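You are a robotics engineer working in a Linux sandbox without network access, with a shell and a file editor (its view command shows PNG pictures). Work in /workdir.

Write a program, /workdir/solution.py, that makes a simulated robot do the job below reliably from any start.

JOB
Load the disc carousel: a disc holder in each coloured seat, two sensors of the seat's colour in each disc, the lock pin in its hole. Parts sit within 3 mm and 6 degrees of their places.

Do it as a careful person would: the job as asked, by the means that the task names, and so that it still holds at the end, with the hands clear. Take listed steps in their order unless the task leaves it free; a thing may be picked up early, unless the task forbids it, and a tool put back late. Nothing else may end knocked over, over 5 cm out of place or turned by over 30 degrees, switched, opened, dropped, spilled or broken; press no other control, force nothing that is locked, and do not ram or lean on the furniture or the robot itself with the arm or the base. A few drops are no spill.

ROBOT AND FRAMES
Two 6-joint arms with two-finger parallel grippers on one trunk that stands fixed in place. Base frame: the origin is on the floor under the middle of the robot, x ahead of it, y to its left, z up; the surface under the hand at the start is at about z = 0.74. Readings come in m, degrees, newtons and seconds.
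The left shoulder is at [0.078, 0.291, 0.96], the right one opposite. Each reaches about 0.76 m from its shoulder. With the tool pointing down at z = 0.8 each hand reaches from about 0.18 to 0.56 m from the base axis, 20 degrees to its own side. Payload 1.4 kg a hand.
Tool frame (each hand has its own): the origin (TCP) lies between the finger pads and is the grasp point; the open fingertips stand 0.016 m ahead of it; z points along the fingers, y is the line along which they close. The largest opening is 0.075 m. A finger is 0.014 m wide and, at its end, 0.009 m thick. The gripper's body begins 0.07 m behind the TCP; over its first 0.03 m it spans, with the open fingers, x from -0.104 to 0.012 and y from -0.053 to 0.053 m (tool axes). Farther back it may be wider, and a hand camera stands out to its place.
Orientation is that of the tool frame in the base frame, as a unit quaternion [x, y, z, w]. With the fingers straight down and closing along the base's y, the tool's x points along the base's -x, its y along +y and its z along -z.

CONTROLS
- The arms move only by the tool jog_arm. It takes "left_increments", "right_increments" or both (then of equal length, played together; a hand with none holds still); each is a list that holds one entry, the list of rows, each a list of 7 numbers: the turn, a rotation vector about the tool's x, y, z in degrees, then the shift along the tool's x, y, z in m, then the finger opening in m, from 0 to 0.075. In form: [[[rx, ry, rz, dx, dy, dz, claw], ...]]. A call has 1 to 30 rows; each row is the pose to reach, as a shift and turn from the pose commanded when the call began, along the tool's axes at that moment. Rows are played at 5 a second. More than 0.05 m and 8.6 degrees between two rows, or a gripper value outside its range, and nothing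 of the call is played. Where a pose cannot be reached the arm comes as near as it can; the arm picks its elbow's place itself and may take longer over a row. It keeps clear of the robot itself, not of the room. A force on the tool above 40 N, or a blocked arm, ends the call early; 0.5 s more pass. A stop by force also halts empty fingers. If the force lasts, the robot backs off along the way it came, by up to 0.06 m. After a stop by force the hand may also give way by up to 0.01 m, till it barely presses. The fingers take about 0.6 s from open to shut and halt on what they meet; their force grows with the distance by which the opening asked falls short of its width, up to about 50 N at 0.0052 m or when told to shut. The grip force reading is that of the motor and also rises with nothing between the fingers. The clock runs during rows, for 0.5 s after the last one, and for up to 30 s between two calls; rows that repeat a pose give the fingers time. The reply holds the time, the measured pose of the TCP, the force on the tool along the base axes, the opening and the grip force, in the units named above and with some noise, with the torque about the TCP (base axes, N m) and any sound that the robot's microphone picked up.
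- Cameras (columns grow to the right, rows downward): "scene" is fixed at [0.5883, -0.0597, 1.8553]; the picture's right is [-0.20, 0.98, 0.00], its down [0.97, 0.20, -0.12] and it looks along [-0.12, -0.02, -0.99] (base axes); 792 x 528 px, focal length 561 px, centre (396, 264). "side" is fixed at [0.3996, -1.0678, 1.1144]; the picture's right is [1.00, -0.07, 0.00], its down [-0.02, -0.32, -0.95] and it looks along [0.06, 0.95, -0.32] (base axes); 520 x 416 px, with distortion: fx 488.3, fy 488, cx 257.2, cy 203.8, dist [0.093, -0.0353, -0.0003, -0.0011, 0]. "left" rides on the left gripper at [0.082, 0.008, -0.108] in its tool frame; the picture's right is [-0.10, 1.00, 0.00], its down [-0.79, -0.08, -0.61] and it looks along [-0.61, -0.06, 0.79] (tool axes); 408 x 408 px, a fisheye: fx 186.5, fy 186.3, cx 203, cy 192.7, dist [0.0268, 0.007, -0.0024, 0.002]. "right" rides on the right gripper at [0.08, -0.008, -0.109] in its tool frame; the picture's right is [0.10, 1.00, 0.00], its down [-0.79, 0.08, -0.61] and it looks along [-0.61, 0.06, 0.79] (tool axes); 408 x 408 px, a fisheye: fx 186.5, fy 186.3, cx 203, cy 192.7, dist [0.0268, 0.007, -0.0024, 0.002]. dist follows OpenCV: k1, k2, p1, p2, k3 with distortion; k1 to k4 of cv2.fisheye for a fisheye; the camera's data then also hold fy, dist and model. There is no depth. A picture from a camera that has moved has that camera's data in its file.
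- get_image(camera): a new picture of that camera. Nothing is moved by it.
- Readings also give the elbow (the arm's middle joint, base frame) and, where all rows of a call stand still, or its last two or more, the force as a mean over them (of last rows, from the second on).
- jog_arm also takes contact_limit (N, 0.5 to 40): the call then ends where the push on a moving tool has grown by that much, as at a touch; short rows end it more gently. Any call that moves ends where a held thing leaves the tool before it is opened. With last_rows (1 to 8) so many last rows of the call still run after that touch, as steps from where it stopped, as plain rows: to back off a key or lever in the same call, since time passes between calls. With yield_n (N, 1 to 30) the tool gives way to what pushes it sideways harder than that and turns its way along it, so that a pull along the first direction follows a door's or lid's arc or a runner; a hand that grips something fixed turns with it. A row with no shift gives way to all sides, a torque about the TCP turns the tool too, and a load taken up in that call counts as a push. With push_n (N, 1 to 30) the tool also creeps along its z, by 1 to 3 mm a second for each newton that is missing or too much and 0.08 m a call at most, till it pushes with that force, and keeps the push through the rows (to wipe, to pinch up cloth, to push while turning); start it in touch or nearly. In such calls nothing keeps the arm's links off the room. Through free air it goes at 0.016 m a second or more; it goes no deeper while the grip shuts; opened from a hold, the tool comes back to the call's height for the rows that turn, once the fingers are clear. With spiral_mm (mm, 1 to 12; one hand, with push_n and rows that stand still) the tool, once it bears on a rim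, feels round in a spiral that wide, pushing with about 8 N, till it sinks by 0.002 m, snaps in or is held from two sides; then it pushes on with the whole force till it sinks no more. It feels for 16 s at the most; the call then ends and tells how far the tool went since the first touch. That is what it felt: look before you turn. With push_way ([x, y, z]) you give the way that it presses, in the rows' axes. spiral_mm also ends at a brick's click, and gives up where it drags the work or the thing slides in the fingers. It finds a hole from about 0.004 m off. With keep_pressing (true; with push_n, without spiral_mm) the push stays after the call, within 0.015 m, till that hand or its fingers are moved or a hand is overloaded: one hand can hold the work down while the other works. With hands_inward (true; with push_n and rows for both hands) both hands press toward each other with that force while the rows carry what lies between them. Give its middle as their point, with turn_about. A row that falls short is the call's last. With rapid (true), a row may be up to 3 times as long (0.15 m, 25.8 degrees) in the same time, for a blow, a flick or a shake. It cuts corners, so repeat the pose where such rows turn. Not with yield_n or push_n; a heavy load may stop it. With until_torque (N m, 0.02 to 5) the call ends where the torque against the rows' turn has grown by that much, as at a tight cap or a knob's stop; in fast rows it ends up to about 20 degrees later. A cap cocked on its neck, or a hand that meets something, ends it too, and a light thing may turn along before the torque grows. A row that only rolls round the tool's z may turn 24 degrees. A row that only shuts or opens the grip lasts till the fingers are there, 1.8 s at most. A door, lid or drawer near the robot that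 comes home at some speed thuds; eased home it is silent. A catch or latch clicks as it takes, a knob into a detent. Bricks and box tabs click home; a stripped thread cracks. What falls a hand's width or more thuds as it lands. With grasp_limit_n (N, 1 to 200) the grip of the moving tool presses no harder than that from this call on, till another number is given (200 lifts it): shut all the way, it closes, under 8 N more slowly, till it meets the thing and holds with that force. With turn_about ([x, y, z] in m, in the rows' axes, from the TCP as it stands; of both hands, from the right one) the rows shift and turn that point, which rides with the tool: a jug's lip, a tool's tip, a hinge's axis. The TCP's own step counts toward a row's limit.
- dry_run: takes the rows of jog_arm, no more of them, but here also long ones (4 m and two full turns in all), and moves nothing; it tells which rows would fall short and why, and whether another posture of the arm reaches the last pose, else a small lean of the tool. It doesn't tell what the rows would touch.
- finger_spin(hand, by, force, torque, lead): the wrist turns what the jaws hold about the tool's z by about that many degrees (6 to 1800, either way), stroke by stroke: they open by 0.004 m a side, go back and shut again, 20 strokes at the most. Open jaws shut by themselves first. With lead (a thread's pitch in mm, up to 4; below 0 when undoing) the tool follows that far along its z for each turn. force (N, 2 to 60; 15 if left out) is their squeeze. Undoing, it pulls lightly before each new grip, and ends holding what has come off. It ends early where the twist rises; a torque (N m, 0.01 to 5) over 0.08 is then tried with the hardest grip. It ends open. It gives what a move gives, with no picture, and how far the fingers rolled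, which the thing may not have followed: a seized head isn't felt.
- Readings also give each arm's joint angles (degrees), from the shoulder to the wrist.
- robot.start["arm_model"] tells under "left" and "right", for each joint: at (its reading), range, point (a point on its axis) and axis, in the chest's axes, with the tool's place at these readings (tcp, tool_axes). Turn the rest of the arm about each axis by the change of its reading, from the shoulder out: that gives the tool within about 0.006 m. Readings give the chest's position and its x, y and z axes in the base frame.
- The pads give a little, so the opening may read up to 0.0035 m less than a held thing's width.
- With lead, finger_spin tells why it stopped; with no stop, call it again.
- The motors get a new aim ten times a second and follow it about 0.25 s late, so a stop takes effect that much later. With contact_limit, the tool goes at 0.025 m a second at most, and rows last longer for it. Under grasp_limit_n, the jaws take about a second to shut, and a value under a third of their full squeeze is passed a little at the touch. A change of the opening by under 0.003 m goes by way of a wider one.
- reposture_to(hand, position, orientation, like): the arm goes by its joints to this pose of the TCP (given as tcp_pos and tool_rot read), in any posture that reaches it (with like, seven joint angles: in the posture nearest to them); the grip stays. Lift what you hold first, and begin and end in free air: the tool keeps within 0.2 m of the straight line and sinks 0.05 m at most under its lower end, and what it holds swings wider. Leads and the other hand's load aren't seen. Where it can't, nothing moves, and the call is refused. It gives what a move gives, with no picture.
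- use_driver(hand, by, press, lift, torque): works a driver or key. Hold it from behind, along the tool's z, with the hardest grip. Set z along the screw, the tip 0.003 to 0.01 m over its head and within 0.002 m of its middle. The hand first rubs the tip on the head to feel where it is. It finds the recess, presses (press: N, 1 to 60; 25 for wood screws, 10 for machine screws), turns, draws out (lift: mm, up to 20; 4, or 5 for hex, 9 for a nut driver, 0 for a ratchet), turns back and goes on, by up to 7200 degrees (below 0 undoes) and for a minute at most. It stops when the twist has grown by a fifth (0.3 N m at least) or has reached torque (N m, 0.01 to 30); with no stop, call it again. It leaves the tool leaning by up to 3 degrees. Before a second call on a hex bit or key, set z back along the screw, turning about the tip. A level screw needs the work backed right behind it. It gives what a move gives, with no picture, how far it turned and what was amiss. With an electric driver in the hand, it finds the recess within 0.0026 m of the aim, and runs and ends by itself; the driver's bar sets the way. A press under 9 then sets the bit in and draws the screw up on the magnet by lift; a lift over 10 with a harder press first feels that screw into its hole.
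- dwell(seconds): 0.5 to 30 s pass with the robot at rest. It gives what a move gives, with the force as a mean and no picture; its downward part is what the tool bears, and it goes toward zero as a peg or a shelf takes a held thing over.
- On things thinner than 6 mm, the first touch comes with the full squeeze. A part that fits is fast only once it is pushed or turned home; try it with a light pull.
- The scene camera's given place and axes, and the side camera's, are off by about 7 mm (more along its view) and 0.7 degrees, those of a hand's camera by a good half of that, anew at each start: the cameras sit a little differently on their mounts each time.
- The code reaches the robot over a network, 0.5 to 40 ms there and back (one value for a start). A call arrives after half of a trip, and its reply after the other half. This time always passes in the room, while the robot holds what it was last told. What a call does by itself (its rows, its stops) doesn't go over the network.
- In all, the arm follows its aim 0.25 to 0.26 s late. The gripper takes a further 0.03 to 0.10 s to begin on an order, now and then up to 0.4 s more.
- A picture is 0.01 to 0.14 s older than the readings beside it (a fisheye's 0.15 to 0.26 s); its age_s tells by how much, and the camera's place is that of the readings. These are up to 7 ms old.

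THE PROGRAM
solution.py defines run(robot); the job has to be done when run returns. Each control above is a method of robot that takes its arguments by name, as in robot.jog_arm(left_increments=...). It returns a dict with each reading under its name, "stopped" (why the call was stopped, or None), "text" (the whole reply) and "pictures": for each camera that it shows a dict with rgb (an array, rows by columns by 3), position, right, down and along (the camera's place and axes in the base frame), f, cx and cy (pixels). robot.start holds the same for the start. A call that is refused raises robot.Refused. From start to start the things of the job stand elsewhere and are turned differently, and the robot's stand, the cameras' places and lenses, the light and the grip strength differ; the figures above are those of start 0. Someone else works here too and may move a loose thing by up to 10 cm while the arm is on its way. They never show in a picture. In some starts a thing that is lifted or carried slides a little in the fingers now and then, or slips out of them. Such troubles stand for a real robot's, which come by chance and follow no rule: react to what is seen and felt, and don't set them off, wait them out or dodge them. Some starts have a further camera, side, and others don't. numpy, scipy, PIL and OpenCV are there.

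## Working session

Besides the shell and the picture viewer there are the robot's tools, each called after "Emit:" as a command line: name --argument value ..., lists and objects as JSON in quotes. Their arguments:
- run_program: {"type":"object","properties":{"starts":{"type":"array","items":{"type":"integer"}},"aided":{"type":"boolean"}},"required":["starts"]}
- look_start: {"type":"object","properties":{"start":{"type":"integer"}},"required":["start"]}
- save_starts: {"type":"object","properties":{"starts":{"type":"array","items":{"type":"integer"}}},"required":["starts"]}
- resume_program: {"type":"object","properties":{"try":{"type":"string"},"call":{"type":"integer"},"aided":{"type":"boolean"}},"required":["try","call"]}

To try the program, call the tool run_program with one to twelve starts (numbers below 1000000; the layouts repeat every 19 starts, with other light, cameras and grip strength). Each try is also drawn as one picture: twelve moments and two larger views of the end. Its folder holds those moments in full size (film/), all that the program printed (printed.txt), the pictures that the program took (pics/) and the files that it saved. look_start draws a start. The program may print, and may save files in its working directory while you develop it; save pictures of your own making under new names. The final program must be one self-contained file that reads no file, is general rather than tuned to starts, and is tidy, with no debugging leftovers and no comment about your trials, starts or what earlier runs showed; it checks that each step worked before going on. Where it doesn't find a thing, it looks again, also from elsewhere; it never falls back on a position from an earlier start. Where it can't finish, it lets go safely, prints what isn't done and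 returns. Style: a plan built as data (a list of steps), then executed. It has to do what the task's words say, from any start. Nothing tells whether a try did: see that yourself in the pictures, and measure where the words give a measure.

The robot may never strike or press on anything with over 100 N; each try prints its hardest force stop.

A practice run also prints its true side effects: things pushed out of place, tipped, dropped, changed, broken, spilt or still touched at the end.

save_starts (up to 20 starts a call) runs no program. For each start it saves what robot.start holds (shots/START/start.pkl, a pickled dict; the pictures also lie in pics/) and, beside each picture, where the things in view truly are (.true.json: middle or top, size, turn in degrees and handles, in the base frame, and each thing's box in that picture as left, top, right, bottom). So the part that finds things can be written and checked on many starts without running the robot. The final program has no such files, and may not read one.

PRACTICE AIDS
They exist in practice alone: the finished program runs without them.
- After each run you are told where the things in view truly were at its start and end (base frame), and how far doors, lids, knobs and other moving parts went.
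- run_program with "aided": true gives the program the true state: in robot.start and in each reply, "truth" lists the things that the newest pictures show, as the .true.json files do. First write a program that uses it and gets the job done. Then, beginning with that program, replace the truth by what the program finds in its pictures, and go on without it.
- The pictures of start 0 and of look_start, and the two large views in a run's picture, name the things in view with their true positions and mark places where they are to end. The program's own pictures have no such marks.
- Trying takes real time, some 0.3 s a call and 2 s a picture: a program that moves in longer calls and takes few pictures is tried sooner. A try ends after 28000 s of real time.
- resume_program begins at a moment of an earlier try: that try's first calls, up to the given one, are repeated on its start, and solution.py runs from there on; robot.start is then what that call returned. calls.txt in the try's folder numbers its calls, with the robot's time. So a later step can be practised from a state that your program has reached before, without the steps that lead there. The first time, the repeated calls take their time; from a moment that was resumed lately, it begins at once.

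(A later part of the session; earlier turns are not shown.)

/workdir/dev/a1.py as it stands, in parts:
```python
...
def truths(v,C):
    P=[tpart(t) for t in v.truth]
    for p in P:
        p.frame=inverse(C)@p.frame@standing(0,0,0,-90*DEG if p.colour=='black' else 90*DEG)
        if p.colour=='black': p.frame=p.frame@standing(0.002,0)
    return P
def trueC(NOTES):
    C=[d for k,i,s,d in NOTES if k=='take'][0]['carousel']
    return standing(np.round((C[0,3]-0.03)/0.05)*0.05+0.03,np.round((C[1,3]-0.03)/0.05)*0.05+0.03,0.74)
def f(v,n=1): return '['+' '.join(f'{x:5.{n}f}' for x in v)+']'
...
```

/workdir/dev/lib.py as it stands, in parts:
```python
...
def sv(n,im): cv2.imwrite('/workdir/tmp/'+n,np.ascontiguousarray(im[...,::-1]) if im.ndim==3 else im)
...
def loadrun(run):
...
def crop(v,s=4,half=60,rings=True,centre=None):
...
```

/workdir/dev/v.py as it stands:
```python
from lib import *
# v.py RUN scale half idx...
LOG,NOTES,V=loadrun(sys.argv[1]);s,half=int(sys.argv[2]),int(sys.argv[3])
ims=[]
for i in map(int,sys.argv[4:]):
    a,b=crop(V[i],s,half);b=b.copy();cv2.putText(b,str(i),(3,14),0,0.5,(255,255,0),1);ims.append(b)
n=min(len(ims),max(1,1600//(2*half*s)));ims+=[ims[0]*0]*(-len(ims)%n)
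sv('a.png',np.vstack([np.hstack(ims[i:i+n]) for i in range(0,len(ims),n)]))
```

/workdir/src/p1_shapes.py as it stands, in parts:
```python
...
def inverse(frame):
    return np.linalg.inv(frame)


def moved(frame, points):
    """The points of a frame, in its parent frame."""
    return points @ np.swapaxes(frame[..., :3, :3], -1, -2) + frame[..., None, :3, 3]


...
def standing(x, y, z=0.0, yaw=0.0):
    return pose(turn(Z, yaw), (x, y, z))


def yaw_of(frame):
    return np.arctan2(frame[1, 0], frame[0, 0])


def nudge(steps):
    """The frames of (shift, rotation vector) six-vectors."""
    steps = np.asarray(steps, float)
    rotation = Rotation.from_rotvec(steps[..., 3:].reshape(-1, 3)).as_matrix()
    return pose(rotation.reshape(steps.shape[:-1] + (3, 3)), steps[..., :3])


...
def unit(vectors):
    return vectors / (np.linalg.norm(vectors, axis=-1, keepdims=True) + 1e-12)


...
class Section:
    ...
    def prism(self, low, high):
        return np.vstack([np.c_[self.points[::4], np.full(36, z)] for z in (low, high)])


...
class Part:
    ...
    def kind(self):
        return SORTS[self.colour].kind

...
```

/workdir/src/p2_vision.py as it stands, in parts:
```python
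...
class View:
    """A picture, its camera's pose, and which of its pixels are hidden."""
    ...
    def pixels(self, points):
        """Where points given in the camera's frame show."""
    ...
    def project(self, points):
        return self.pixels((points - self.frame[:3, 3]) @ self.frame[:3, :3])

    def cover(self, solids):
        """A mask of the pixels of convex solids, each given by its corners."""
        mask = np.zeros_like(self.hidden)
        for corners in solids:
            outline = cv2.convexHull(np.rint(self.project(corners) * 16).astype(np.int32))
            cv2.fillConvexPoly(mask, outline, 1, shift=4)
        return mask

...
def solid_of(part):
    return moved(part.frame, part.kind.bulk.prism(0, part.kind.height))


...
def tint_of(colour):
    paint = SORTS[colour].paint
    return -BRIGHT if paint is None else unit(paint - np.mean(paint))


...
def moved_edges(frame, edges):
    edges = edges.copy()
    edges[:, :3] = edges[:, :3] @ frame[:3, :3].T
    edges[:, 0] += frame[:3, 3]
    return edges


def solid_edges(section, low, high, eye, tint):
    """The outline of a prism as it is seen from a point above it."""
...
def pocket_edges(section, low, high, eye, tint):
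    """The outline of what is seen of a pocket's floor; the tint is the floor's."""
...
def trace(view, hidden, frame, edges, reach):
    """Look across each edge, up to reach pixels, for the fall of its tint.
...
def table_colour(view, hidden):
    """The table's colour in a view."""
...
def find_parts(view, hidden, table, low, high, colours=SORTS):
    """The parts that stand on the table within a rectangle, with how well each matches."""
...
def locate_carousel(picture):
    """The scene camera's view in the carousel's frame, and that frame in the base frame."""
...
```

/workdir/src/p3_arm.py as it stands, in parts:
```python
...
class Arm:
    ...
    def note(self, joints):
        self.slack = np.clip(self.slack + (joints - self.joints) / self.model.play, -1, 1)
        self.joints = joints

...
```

```bash
cd /workdir; export OMP_NUM_THREADS=1 OPENBLAS_NUM_THREADS=1; cat > dev/z.py <<'E'
from lib import *
# z.py scale half RUN:idx[:x:y]... raw crops with gamma
s,half=int(sys.argv[1]),int(sys.argv[2]);ims=[];cache={}
for a in sys.argv[3:]:
    a=a.split(':');V=cache.setdefault(a[0],None) or loadrun(a[0])[2];cache[a[0]]=V;v=V[int(a[1])]
    if len(a)==3: c=v.project(moved(v.refits[int(a[2])][1]['frame'],np.array([[0,0,0.018]])))[0]
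    else: c=tuple(map(int,a[2:])) if len(a)>2 else None
    b=crop(v,s,half,centre=c)[0];b=(255*(b/255.)**0.6).astype(np.uint8).copy();cv2.putText(b,':'.join(a[:2]),(3,14),0,0.5,(255,255,0),1);ims.append(b)
n=min(len(ims),max(1,1600//(2*half*s)));ims+=[ims[0]*0]*(-len(ims)%n)
sv('a.png',np.vstack([np.hstack(ims[i:i+n]) for i in range(0,len(ims),n)]))
E
grep -n "refit black" runs/012_start4/log.txt | head -12 | cut -c1-100; python3 dev/z.py 6 44 012_3:33:0 012_3:196:1 012_3:198:1 012_4:33:0 012_4:224:1 012_4:226:1
```

```text
16:  32     refit black 125 0.97 [0.0 0.0 0.0][0.0 0.0 -0.0] at [19.1 262.5 0.0] -155.8
19:  34     refit black 101 0.78 [-0.6 0.1 0.0][0.0 0.0 0.1] at [19.6 262.6 0.0] -155.7
25:  52     refit black 56 0.53 [-1.1 -0.7 0.0][0.0 0.0 0.2] at [20.3 263.8 0.0] -155.6
30:  56     refit black 74 0.7 [-0.2 0.3 -0.1][0.2 0.1 -0.4] at [91.6 -1.6 71.2] -0.6
33:  58     refit black 75 0.71 [-0.0 0.2 -0.1][0.1 0.1 -0.5] at [90.4 0.4 55.3] -0.3
37:  61     refit black 76 0.72 [0.1 -0.0 -0.1][0.2 0.1 0.0] at [90.2 0.8 46.5] 0.4
41:  65     refit black 95 0.9 [0.4 -0.5 0.0][0.0 0.0 -0.4] at [90.6 0.3 46.0] 0.0
46:  68     refit black 120 0.95 [-0.0 0.0 0.0][0.0 0.0 -0.0] at [111.6 315.8 0.0] 0.7
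49:  70     refit black 78 0.62 [-1.2 0.2 0.0][0.0 0.0 -0.7] at [110.4 316.0 0.0] 0.0
55:  80     refit black 58 0.53 [-1.0 0.7 0.0][0.0 0.0 -0.6] at [109.4 316.7 0.0] -0.6
60:  83     refit black 62 0.56 [-0.1 0.1 -0.1][0.1 0.1 -0.0] at [25.2 89.5 54.0] 72.3
63:  85     refit black 64 0.58 [0.1 -0.1 -0.1][0.1 0.1 0.0] at [26.6 90.7 54.2] 72.1Traceback (most recent call last):
  File "/workdir/dev/z.py", line 5, in <module>
    a=a.split(':');V=cache.setdefault(a[0],None) or loadrun(a[0])[2];cache[a[0]]=V;v=V[int(a[1])]
                                                                                     ~^^^^^^^^^^^
KeyError: 33
```

View /workdir/tmp/a.png

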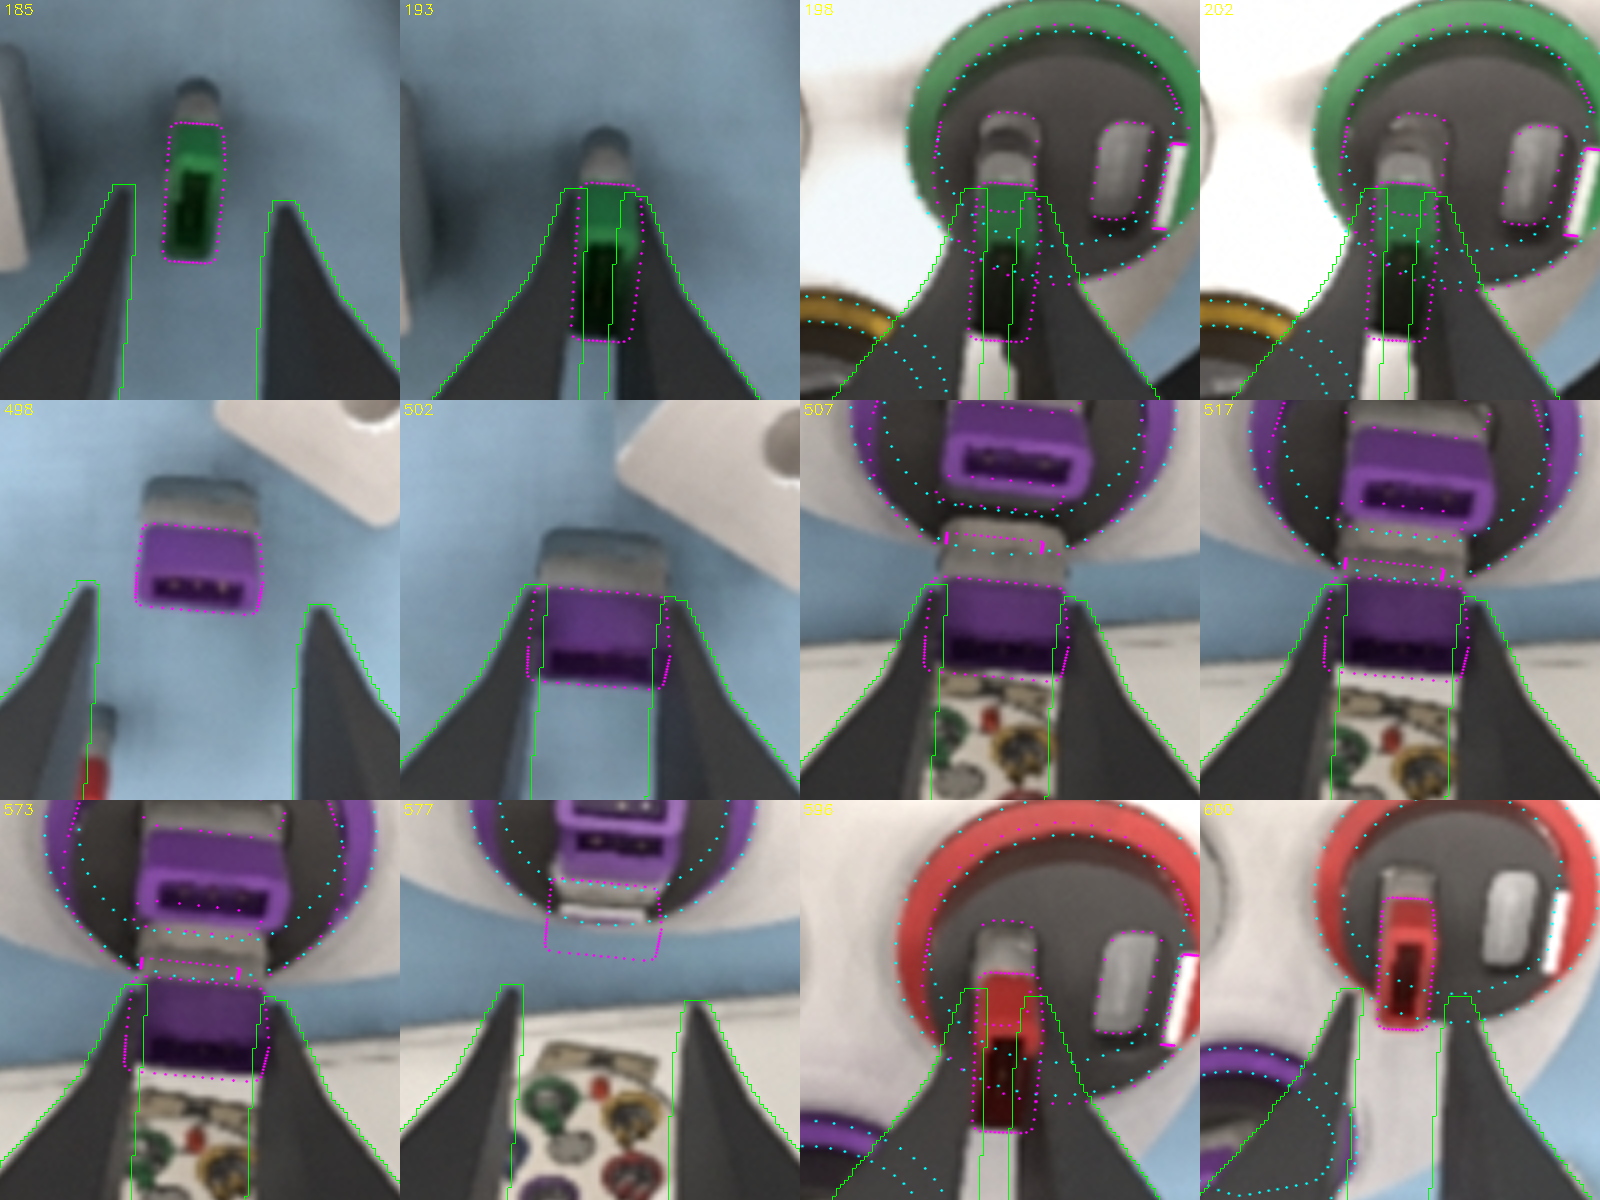

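```bash
cd /workdir; export OMP_NUM_THREADS=1 OPENBLAS_NUM_THREADS=1; python3 dev/z.py 5 53 012_4:34:0 012_4:70:0 012_4:65:0 012_3:198:1 012_4:58:0 012_4:226:1
```

```text
Traceback (most recent call last):
  File "/workdir/dev/z.py", line 5, in <module>
    a=a.split(':');V=cache.setdefault(a[0],None) or loadrun(a[0])[2];cache[a[0]]=V;v=V[int(a[1])]
                                                                                     ~^^^^^^^^^^^
KeyError: 226
```

View /workdir/tmp/a.png

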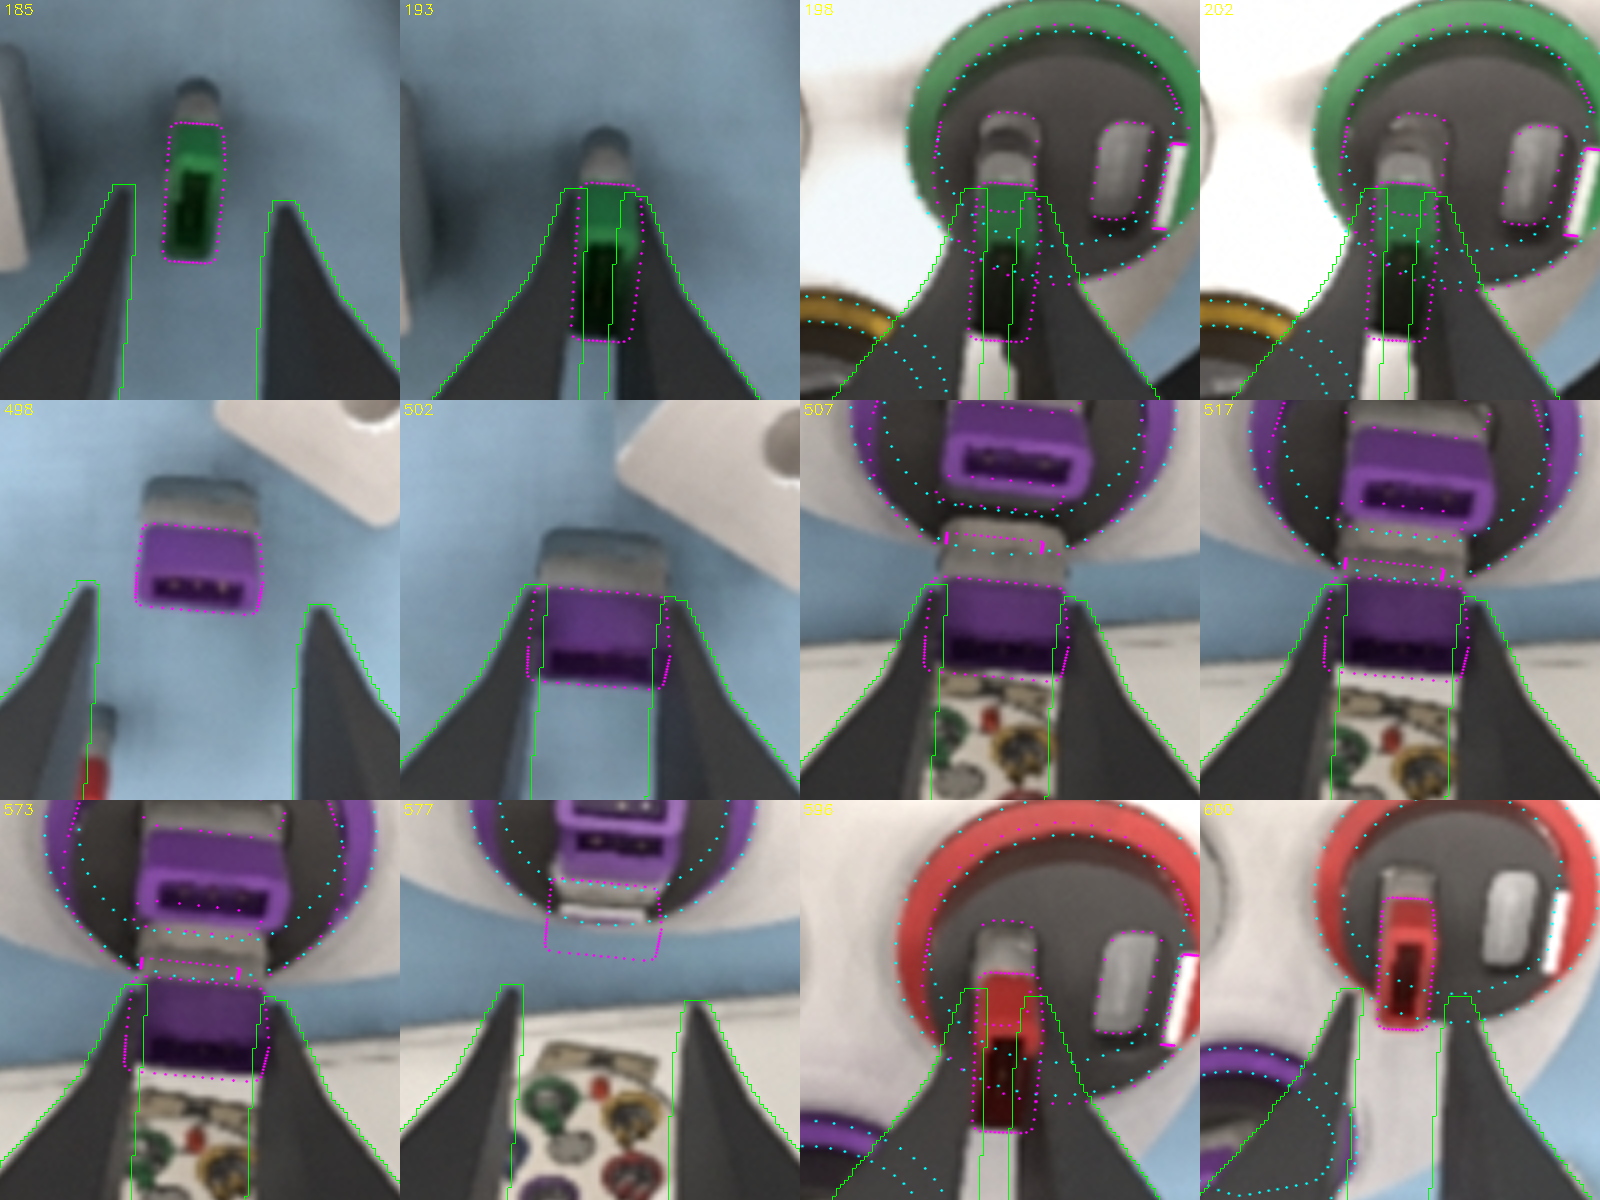

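```bash
cd /workdir; export OMP_NUM_THREADS=1 OPENBLAS_NUM_THREADS=1; sed -i 's/v=V\[int(a\[1\])\]/v=V[min(k for k in V if k>=int(a[1]))]/' dev/z.py; rm -f tmp/a.png; python3 dev/z.py 5 53 012_4:34:0 012_4:70:0 012_4:65:0 012_3:198:1 012_4:58:0 012_4:226:1
```

```text
(no output)
```

View /workdir/tmp/a.png

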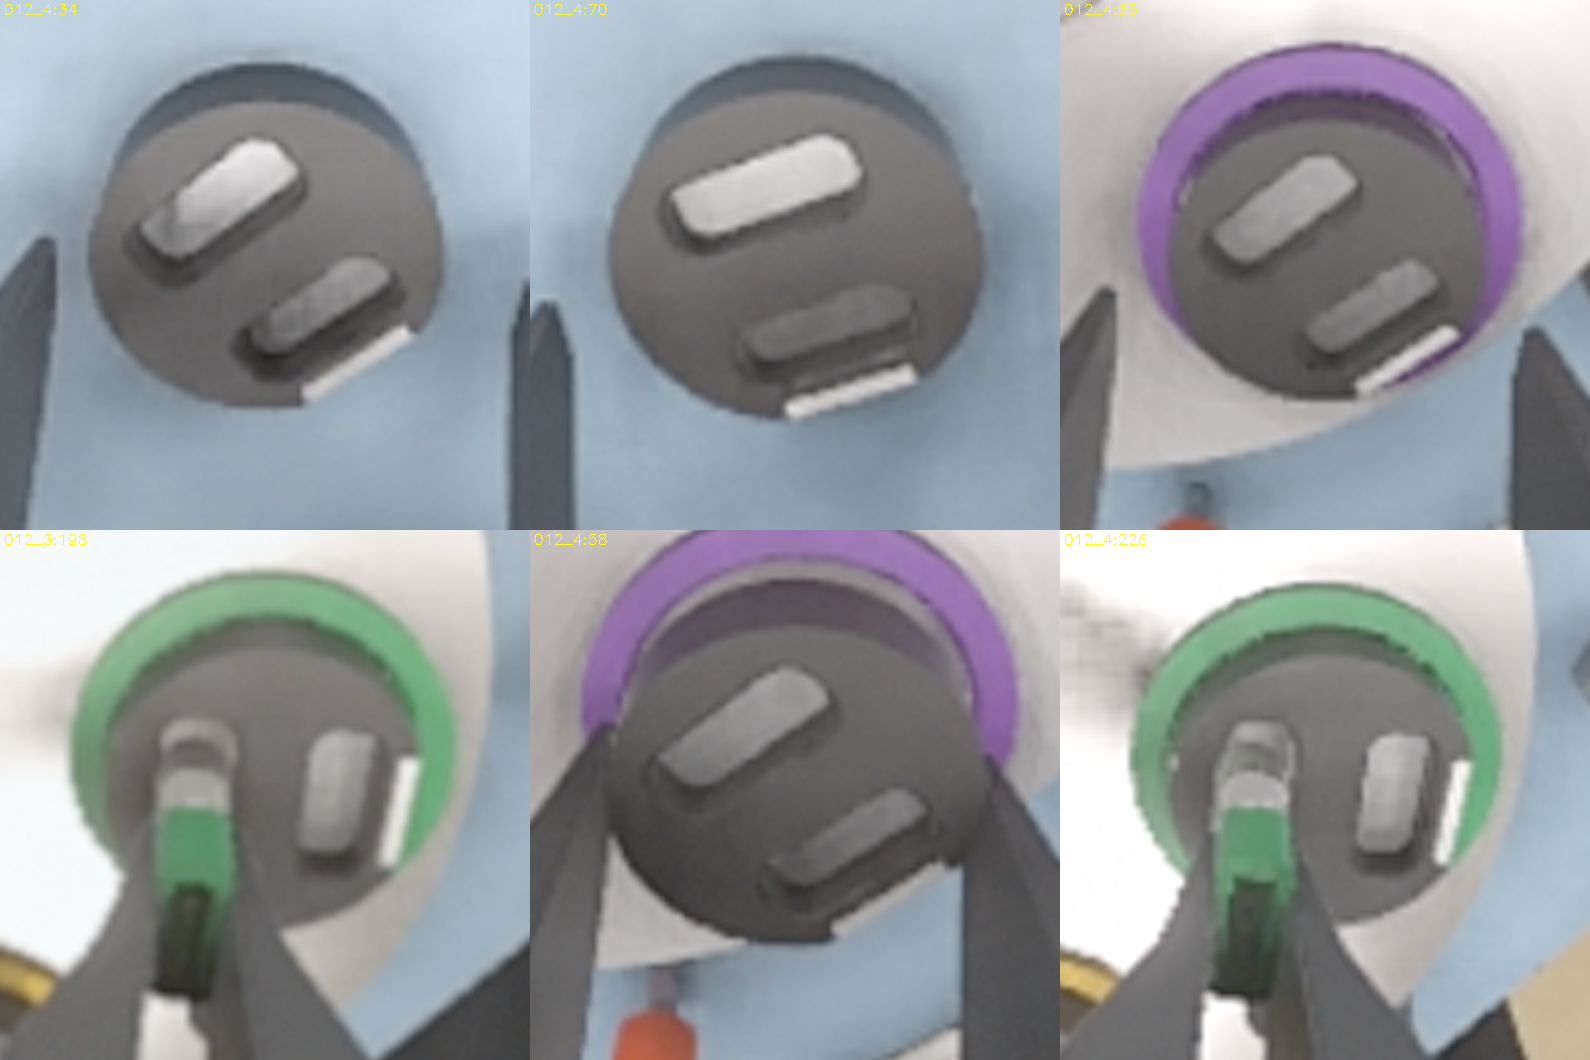

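```bash
cd /workdir; export OMP_NUM_THREADS=1 OPENBLAS_NUM_THREADS=1; cat > dev/b1.py <<'E'
# joint fit of dimensions: collects linearised edge misses
from a1 import *
import scipy.sparse as sp, scipy.sparse.linalg as spl
def classes(colour,eye,seated):
    k=SORTS[colour].kind;out=[]
    def split(name,e,lo,hi):
        z=e[:,0,2];out.extend([(name+'.low',e[z<=lo+1e-6]),(name+'.top',e[z>=hi-1e-6]),(name+'.side',e[(z>lo+1e-6)&(z<hi-1e-6)])])
    e=solid_edges(k.head,k.head_low,k.height,eye,tint_of(colour))
    if k is not DISC_KIND: split(k.name[:3],e,k.head_low,k.height);return out
    x,y,z=e[:,0].T;e=e[~((x>DISC.flat-MM)&(np.abs(y)<12.5*MM)&(z>0))&~(seated&(z<6*MM))]
    split('sdisc' if seated else 'disc',e,0,k.height)
    m=moved_edges(standing(MARK_PLACE,0),solid_edges(MARK,k.height,k.height,eye,BRIGHT))
    out+=[('mark.in',m[m[:,2,0]<-0.5]),('mark.end',m[np.abs(m[:,2,0])<0.5]),('mark.out',m[m[:,2,0]>0.5])]
    for slot in SLOTS.values():
        e=moved_edges(slot,pocket_edges(SLOT,0,SLOT_DEPTH,moved(inverse(slot),eye[None])[0],BRIGHT));top=e[:,0,2]>k.height-1e-6
        out+=[('slot.top',e[top]),('slot.low',e[~top])]
    return out
def collect(run,every=1):
    LOG,NOTES,V=loadrun(run);C=trueC(NOTES);rows=[];last=None
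    for n,(i,v) in enumerate(V.items()):
        if not v.note['located'] or v.note['fit'][2]<80: continue
        if last is not None and np.linalg.norm(v.frame[:3,3]-last)<0.015: continue
        last=v.frame[:3,3];P=truths(v,C);tool=v.frame@inverse(v.note['mount']);eye=v.frame[:3,3]
        grip=[p for p in P if np.linalg.norm(moved(p.frame,p.kind.grip_height*Z[None])[0]-moved(tool,PAD[None])[0])<0.016 and LOG[i][2][v.side+'_gripper_force']>20]
        def add(key,name,F,e,hidden):
            if not len(e): return
            rel=inverse(v.frame)@F;pts,px,nr,_=trace(v,hidden,rel,e,2.5)
            if not len(pts): return
            j=((pts[:,None]-e[None,:,0])**2).sum(-1).argmin(1);out=unit(e[j,2])
            pr=lambda q,G=F,W=v.frame:(v.pixels(moved(inverse(W)@G,q))*nr).sum(-1)
            m0=pr(pts);h=1e-6
            rows.append(dict(view=(run,i),key=(run,)+key if key else None,name=name,side=v.side,miss=(px*nr).sum(-1)-m0,out=out,pts=pts,px=px,nr=nr,
              cam=np.stack([pr(pts,F,v.frame@nudge(h*d))-m0 for d in np.eye(6)],1)/h,
              part=np.stack([pr(pts,F@nudge(h*d))-m0 for d in np.eye(6)],1)/h,dn=(pr(pts+h*out)-m0)/h))
        hid=v.hidden|cv2.dilate(v.cover([solid_of(p) for p in P if p.frame[2,3]>0.02]),np.ones((3,3)))
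        for colour,seat in SEATS.items():
            local,top=moved(inverse(seat),eye[None])[0],RING_TOP-SEAT_FLOOR
            e=solid_edges(RING,PLATE_TOP-SEAT_FLOOR,top,local,tint_of(colour));t=e[:,0,2]>top-1e-6
            add(None,'ring.top',seat,e[t],hid);add(None,'ring.low',seat,e[~t],hid)
            e=pocket_edges(SEAT,0,top,local,-tint_of(colour));t=e[:,0,2]>top-1e-6
            add(None,'seat.top',seat,e[t],hid);add(None,'seat.low',seat,e[~t],hid)
        for p in P:
            d=np.linalg.norm(p.frame[:3,3]-eye)
            if p in grip or d>0.26: continue
            z=p.frame[2,3];nom=min((0,0.046,0.057,0.022),key=lambda a:abs(a-z))
            if abs(z-nom)>0.0012 or (p.kind is not DISC_KIND and nom>0.03): continue
            p.frame[2,3]=nom
            top=lambda q:np.linalg.norm(moved(q.frame,q.kind.height*Z[None])[0]-eye)
            hid=v.hidden|cv2.dilate(v.cover([solid_of(q) for q in P if q is not p and (top(q)<top(p) or q.frame[2,3]>z+0.005)]+([PLATE.prism(PLATE_BOTTOM,RING_TOP)] if nom==0 and np.hypot(*eye[:2])<np.hypot(*p.frame[:2,3])+0.03 else [])),np.ones((3,3)))
            for name,e in classes(p.colour,moved(inverse(p.frame),eye[None])[0],nom>0):
                add((p.colour,*np.round(p.frame[:3,3],4),round(yaw_of(p.frame),3)),name,p.frame,e,hid)
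    return rows
def solve(rows,terms,show=True):
    idx={};I,J,W,b=[],[],[],[];n=0;prior={}
    def col(k,s): prior[k]=s;return idx.setdefault(k,len(idx))
    for r in rows:
        m=len(r['miss']);ii=np.arange(n,n+m);n+=m;b.append(r['miss'])
        cols=[(('v',r['view'],k),(5*MM if k<3 else DEG),r['cam'][:,k]) for k in range(6)]
        if r['key']: cols+=[(('p',r['key'],k),(0.3*MM if k<3 else 0.3*DEG),r['part'][:,k]) for k in (0,1,5)]
        cols+=[(('g',k),s,w) for k,s,w in terms(r)]
        for k,s,w in cols: I.append(ii);J.append(np.full(m,col(k,s)));W.append(w*s+0*ii)
    A=sp.csr_matrix((np.concatenate(W),(np.concatenate(I),np.concatenate(J))));b=np.concatenate(b);w=1/(1+b**2)/4
    for it in range(5):
        H=(A.T@sp.diags(w)@A+sp.eye(A.shape[1])).tocsc();x=spl.spsolve(H,A.T@(w*b));res=b-A@x;w=1/(0.3**2+res**2)/4
    out={k[1]:x[j]*prior[k] for k,j in idx.items() if k[0]=='g'};n=0;R={}
    for r in rows: r['res']=res[n:n+len(r['miss'])];n+=len(r['miss']);R.setdefault(r['name'],[]).append(r['res'])
    if show:
        for nm in sorted(R):
            e=np.concatenate(R[nm]);print(f'{nm:10s} n{len(e):6d} mad {np.median(np.abs(e)):.2f}',' '.join(f"{k[1]}={v*(1 if k[1]=='px' else 1000):.2f}" for k,v in out.items() if k[0]==nm))
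        print({k:round(v,4) for k,v in out.items() if k[0] not in R})
    return {k:x[j]*prior[k] for k,j in idx.items()}
def terms(r):
    nm,o=r['name'],r['out'];t=[((nm,'px'),0.3,1.0),((nm,'z'),2*MM,r['part'][:,2])] if 'side' not in nm else [((nm,'px'),0.3,1.0)]
    if nm[:3] in('sen','slo'):
        ax,ay=np.abs(o[:,0])>0.95,np.abs(o[:,1])>0.95
        t+=[((nm,'nx'),MM,r['dn']*ax),((nm,'ny'),MM,r['dn']*ay),((nm,'nc'),MM,r['dn']*~(ax|ay))]
    elif 'disc' in nm or 'seat' in nm:
        fl=o[:,0]>0.999;t+=[((nm,'n'),MM,r['dn']*~fl),((nm,'flat'),MM,r['dn']*fl)]
    else: t+=[((nm,'n'),MM,r['dn'])]
    if nm[:4] in('ring','seat'): t+=[((nm,'x'),MM,r['part'][:,0])]
    if nm[:4]=='slot': t+=[((nm,'x'),MM,r['part'][:,0]),((nm,'apart'),MM,r['part'][:,0]*np.sign(r['pts'][:,0]))]
    if nm=='disc.top': t+=[(('all','discx'),MM,r['part'][:,0])]
    return t
if __name__=='__main__':
    rows=[]
    for run in sys.argv[1:]: rows+=collect(run)
    pickle.dump(rows,open('tmp/rows.pkl','wb'));print(len({r['view'] for r in rows}));solve(rows,terms)
E
time python3 dev/b1.py 012_3 012_4 012_5 012_6
```

```text
Traceback (most recent call last):
  File "/workdir/dev/b1.py", line 86, in <module>
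    for run in sys.argv[1:]: rows+=collect(run)
                                   ~~~~~~~^^^^^
  File "/workdir/dev/b1.py", line 24, in collect
    grip=[p for p in P if np.linalg.norm(moved(p.frame,p.kind.grip_height*Z[None])[0]-moved(tool,PAD[None])[0])<0.016 and LOG[i][2][v.side+'_gripper_force']>20]
                                                                                                                          ~~~~~~~~~^^^^^^^^^^^^^^^^^^^^^^^^^
KeyError: 'left_gripper_force'

real	0m4.065s
user	0m2.793s
sys	0m1.090s
```

```bash
cd /workdir; export OMP_NUM_THREADS=1 OPENBLAS_NUM_THREADS=1; sed -i "s/and LOG\[i\]\[2\]\[v.side+'_gripper_force'\]>20\]/and next(l[2][v.side+'_gripper_force'] for l in LOG[i::-1] if v.side+'_gripper_force' in l[2])>20]/" dev/b1.py; time python3 dev/b1.py 012_3 012_4 012_5 012_6
```

```text
272
disc.low   n   521 mad 0.12 px=0.17 z=-0.62 n=-0.18 flat=0.49
disc.side  n   400 mad 0.12 px=0.18 n=-0.19 flat=0.33
disc.top   n   845 mad 0.10 px=0.09 z=-2.03 n=-0.14 flat=0.26
loc.low    n   230 mad 0.14 px=0.01 z=-3.57 n=-0.00
loc.side   n   151 mad 0.10 px=0.02 n=0.23
loc.top    n   194 mad 0.15 px=-0.07 z=-4.44 n=-0.17
mark.end   n  9988 mad 0.12 px=0.26 z=-1.89 n=-0.12
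mark.in    n  4568 mad 0.12 px=0.15 z=-1.83 n=-0.78
mark.out   n  5054 mad 0.13 px=0.56 z=-1.83 n=0.14
ring.low   n 20139 mad 0.15 px=0.10 z=1.38 n=0.07 x=0.11
ring.top   n 16234 mad 0.12 px=0.30 z=0.26 n=-0.31 x=0.09
sdisc.side n  5149 mad 0.88 px=-0.95 n=1.26 flat=1.12
sdisc.top  n  8570 mad 0.20 px=-0.19 z=-1.93 n=0.17 flat=0.45
seat.low   n  6545 mad 0.17 px=-0.28 z=2.10 n=-0.47 flat=-0.22 x=-0.04
seat.top   n  5319 mad 0.14 px=-0.88 z=-1.28 n=0.50 flat=0.63 x=-0.05
sen.low    n  2719 mad 0.26 px=-0.39 z=-3.67 nx=-0.36 ny=-0.08 nc=-0.99
sen.side   n  1253 mad 0.18 px=-0.15 nx=-0.39 ny=-0.01 nc=-0.52
sen.top    n  3273 mad 0.14 px=0.59 z=-2.01 nx=-0.55 ny=-0.39 nc=-1.25
slot.low   n 10678 mad 0.12 px=0.31 z=-1.97 nx=-0.49 ny=-0.51 nc=-0.46 x=-0.10 apart=0.01
slot.top   n  7842 mad 0.15 px=0.07 z=-2.72 nx=-0.28 ny=-0.25 nc=-0.35 x=-0.10 apart=0.01
{('all', 'discx'): np.float64(-0.0001)}
real	0m28.984s
user	0m27.331s
sys	0m1.606s
```

```bash
cd /workdir; export OMP_NUM_THREADS=1 OPENBLAS_NUM_THREADS=1; rm -f tmp/a.png; python3 - <<'E'
import sys;sys.path.insert(0,'dev')
from b1 import *
ims=[];cand={'seat':[],'pin':[],'sen':[],'lock':[]}
for run in ('012_3','012_4','012_6'):
    LOG,NOTES,V=loadrun(run);C=trueC(NOTES)
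    for i,v in V.items():
        P=truths(v,C);eye=v.frame[:3,3]
        def add(k,pt,r):
            u=v.project(pt+r*np.array([[0,0,0],[1,0,0],[-1,0,0],[0,1,0],[0,-1,0]]))
            if u.min()>45 and u.max()<360 and not v.hidden[u[:,1].astype(int),u[:,0].astype(int)].any(): cand[k].append((np.linalg.norm(pt-eye),run,i,u[0],crop(v,5,40,centre=u[0])[0].copy() if np.linalg.norm(pt-eye)<0.19 else None,np.degrees(np.arccos(unit(eye-pt)[2]))))
        for S in SEATS.values():
            if all(np.linalg.norm(p.frame[:3,3]-S[:3,3])>0.06 for p in P): add('seat',S[:3,3],0.03)
        if all(np.linalg.norm(p.frame[:3,3]-LOCK[:3,3])>0.03 for p in P): add('lock',LOCK[:3,3]+0.028*Z,0.012)
        for p in P:
            if p.frame[2,3]<0.002 and p.kind is not DISC_KIND: add(p.kind.name[-3:] if p.kind is PIN_KIND else 'sen',p.frame[:3,3]+0.025*Z,0.015)
for k in cand:
    c=[x for x in cand[k] if x[4] is not None];c.sort(key=lambda x:x[0]-x[5]*0.002)
    seen=[];row=[]
    for x in c:
        if any(x[1]==r and abs(x[2]-i)<25 for r,i in seen): continue
        seen.append(x[1:3]);row.append((255*(x[4]/255.)**0.8).astype(np.uint8));print(k,x[1:3],round(x[0],3),round(x[5]))
        if len(row)==4: break
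    ims.append(np.hstack(row+[row[0]*0]*(4-len(row))))
sv('a.png',np.vstack(ims))
E
```

```text
seat ('012_3', 51) 0.183 59
seat ('012_4', 122) 0.179 47
seat ('012_4', 61) 0.189 46
pin ('012_3', 801) 0.166 29
pin ('012_4', 858) 0.172 28
pin ('012_6', 920) 0.179 30
sen ('012_6', 574) 0.151 44
sen ('012_3', 356) 0.13 32
sen ('012_3', 193) 0.139 36
sen ('012_4', 305) 0.156 41
lock ('012_4', 152) 0.13 28
lock ('012_3', 133) 0.157 37
lock ('012_6', 141) 0.16 39
lock ('012_3', 96) 0.19 39
```

View /workdir/tmp/a.png

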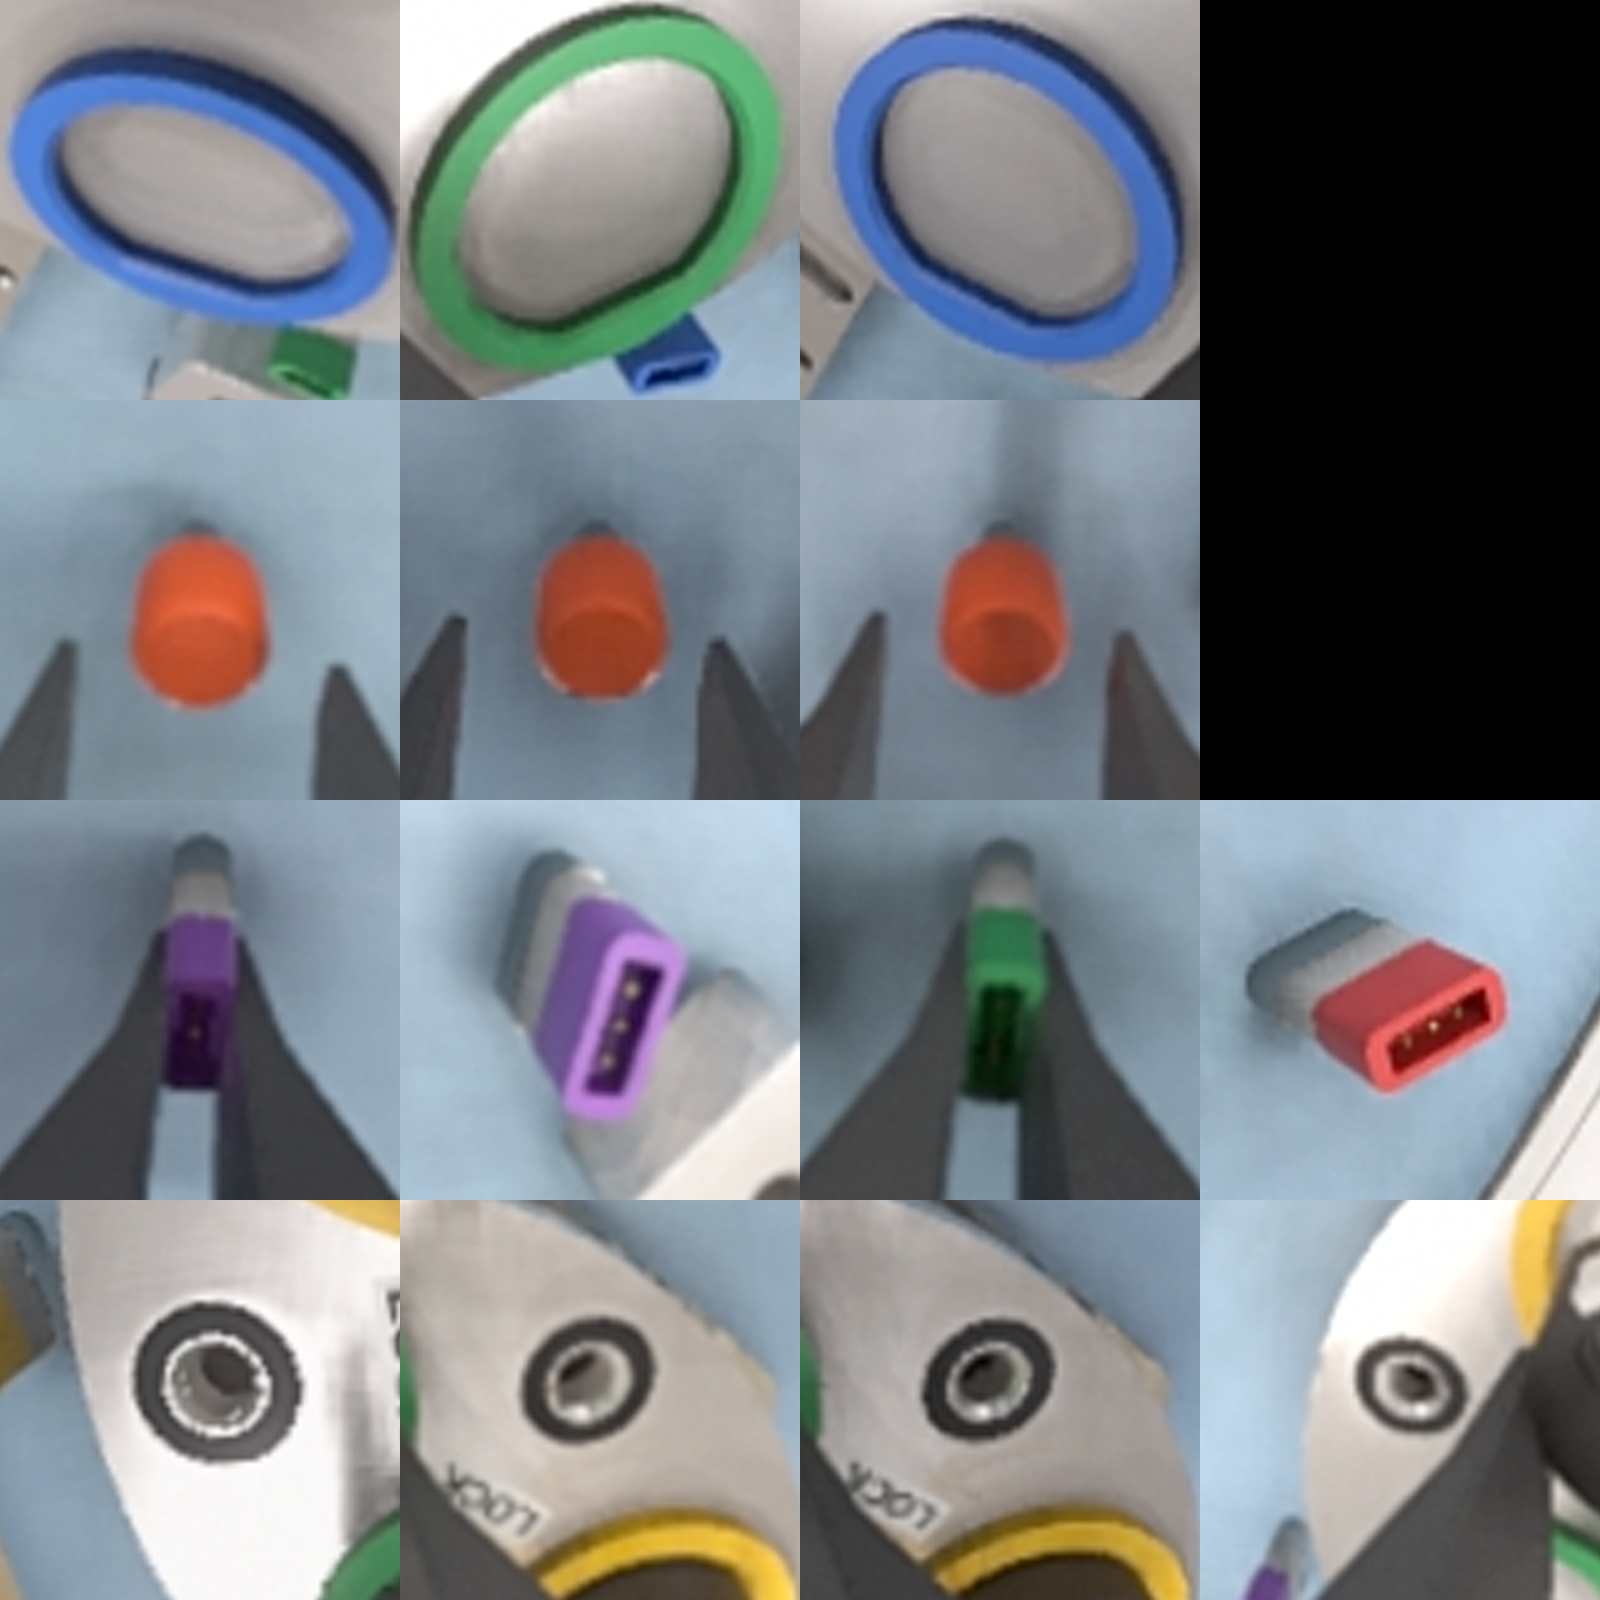

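```bash
cd /workdir; for s in 4 5 6; do echo == $s; grep -n "TEXT\|TROUBLE" runs/012_start$s/log.txt | cut -c1-200 | head -8; done; grep -n "STEP lock" -A32 runs/012_start5/log.txt | cut -c1-140 | grep -v " look r True"; grep "STEP disc holder in the purple" runs/012_start4/log.txt
```

```text
== 4
879: 851 TROUBLE no such part can be reached
881: 852 TROUBLE no such part can be reached
883: 853 TROUBLE no such part can be reached
885: 854 TROUBLE no such part can be reached
== 5
== 6
137: 149 TROUBLE the right arm can't reach
560: 563 TEXT {'right hand out of reach, approached as far as the arm can': 'row 2 (row 2: joint 6 at its end (1 is at the shoulder); short by 0.004 m and 1.0 degrees)'}
561: 563 TROUBLE the right arm was stopped: row 2 (row 2: joint 6 at its end (1 is at the shoulder); short by 0.004 m and 1.0 degrees)
660: 679 TROUBLE no such part can be reached
662: 680 TROUBLE no such part can be reached
664: 681 TROUBLE no such part can be reached
666: 682 TROUBLE no such part can be reached
990: 931 STEP lock pin in its hole loose 1
991- 931  TAKE right orange [148.1 -205.5 0.0] tilt 0 w [22.0] pad [0.0 0.0 37.0] skew [0. 0.] cost 3.1 last True
992- 933   look r False 1 0.33 tip moved [-0.1 -0.2 0.5] q [2, 60, 47, 71, 90, -104]
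993- 933     refit orange 62 1.0 [0.0 -0.1 0.0][0.0 0.0 0.0] at [148.5 -207.1 0.0] 0.0
994- 934   line z [68.0] miss [1.5 1.3 1.6] F [-0.2, 0.7, 1.8]
995- 935   look r False 0 0.0 tip moved [-1.0 -0.4 -1.3] q [2, 61, 52, 65, 90, -104]
996- 935     refit orange 43 0.69 [-1.2 -4.1 0.0][0.0 0.0 0.0] at [147.3 -211.2 0.0] 0.0
997- 941   settle True 6 [1.7 5.0 0.3] -> [0.8 0.3 -1.7] [-0.2  0.1 -0.1]
998- 942   line z [47.0] miss [0.5 0.4 -0.4] F [-1.3, 0.3, 1.4]
999- 942   settle True 0 [0.5 0.4 -0.4] -> [0.5 0.4 -0.4] [ 0.1 -0.  -0.2]
1000- 943   grip [0.0 21.1] 51.0
1001- 944   look r False 0 0.0 tip moved [-0.5 -0.0 -0.6] q [1, 62, 55, 61, 90, -104]
1002- 944     refit orange 31 0.5 [0.7 0.7 0.0][0.0 0.0 0.0] at [148.0 -210.5 0.0] 0.0
1003- 945   line z [80.5] miss [-2.6 0.2 -5.6] F [-1.9, -0.1, -2.4]
1004- 945   held off [-0.1 0.3 1.5][-0.1 0.1 0.2]
1005- 945  PUT [-116.0 0.0 22.0]
1007- 947     refit orange 28 0.45 [-0.0 0.0 -0.0][0.0 0.0 -0.0] at [-117.2 2.5 67.7] 0.1
1008- 948   line z [100.3] miss [1.0 0.7 -1.3] F [-0.3, 0.4, 1.7]
1010- 949     refit orange 29 0.47 [-0.1 0.1 -0.0][0.0 0.0 -0.0] at [-115.8 1.0 52.7] 0.2
1011- 950   settle True 1 [0.2 1.0 0.0] -> [0.1 -0.1 -0.6] [ 0.   0.1 -0.6]
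1012- 951   line z [87.3] miss [0.7 0.6 7.5] F [0.2, 0.1, 8.2]
1014- 952     refit orange 28 0.45 [0.1 0.0 -0.0][0.0 0.0 -0.0] at [-115.4 0.2 49.6] -0.2
1015- 953   line z [100.3] miss [-1.9 -2.9 -2.5] F [-0.1, -0.9, -1.5]
1017- 954     refit orange 27 0.44 [0.0 0.0 -0.0][0.0 0.0 0.0] at [-118.4 -2.3 51.8] 0.2
1018- 962   settle False 8 [-2.4 -2.3 -0.9] -> [0.3 0.1 0.7] [-0.2 -0.3 -0.6]
1019- 963   line z [87.3] miss [1.0 1.7 7.4] F [0.5, 2.2, 8.5]
1021- 964     refit orange 27 0.44 [0.0 0.0 -0.0][0.0 0.0 0.0] at [-115.1 1.5 49.4] -0.0
1022- 965   line z [100.4] miss [-1.7 -1.6 -0.7] F [0.5, 2.1, -0.9]
  29 STEP disc holder in the purple seat loose [('ora', 0.93), ('red', 0.92), ('yel', 0.8), ('red', 0.91), ('pur', 0.87), ('bla', 0.66), ('gre', 0.77), ('bla', 0.87), ('blu', 0.66), ('pur', 0.87), ('bla', 0.75), ('bla', 0.82), ('bla', 0.85), ('blu', 0.79), ('gre', 0.85)]
```

```bash
cd /workdir; export OMP_NUM_THREADS=1 OPENBLAS_NUM_THREADS=1; rm -f tmp/a.png; python3 dev/v.py 012_5 4 45 933 935 944 952; python3 - <<'E'
import sys;sys.path.insert(0,'dev')
from a1 import *
a=cv2.imread('tmp/a.png')[...,::-1]
LOG,NOTES,V=loadrun('012_5');C=trueC(NOTES)
for i in (933,935,944,947,952): print(i,[f(p.frame[:3,3]*1000) for p in truths(V[i],C) if p.colour=='orange'])
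LOG,NOTES,V=loadrun('012_4');C=trueC(NOTES);ims=[]
pt=np.array([[-0.171,-0.287,0.03]])
view,Cc=locate_carousel(LOG[0][2]['pictures']['scene'])
for l in LOG[1:]:
    if 'scene' in l[2].get('pictures',{}):
        pic=dict(l[2]['pictures']['scene']);pic['rgb']=cv2.imdecode(pic['rgb'],1);break
sc=View(pic,view.frame)
for i,v in [(0,sc)]+[(i,v) for i,v in V.items() if i<30 and v.side=='right']:
    u=v.project(pt)[0];hid=v.hidden;tb=table_colour(v,hid)
    print(i,u.round(),[(p.colour,round(p.match,2)) for p in find_parts(v,hid,tb,(-0.2,-0.31),(-0.15,-0.26))])
    if len(ims)<4 and u.min()>45 and (i==0 or u.max()<360): x,y=u.astype(int);ims.append(cv2.resize(v.lens['rgb'][y-45:y+45,x-45:x+45],None,fx=4,fy=4,interpolation=2))
sv('a.png',np.vstack([a,np.hstack(ims+[ims[0]*0]*(4-len(ims)))]))
E
```

```text
933 ['[146.0 -208.0   0.0]']
935 ['[146.0 -208.0   0.0]']
944 ['[146.0 -208.0   0.0]']
947 ['[-118.0   5.0  68.0]']
952 ['[-116.0   3.0  50.0]']
0 [281. 357.] [('yellow', np.float64(0.51))]
18 [89.  2.] []
20 [ 32. 155.] [('yellow', np.float64(0.72)), ('yellow', np.float64(0.17))]
22 [  21. -101.] []
24 [328. -17.] []
26 [392.  61.] []
28 [204.  45.] [('yellow', np.float64(0.1)), ('yellow', np.float64(0.5))]
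```

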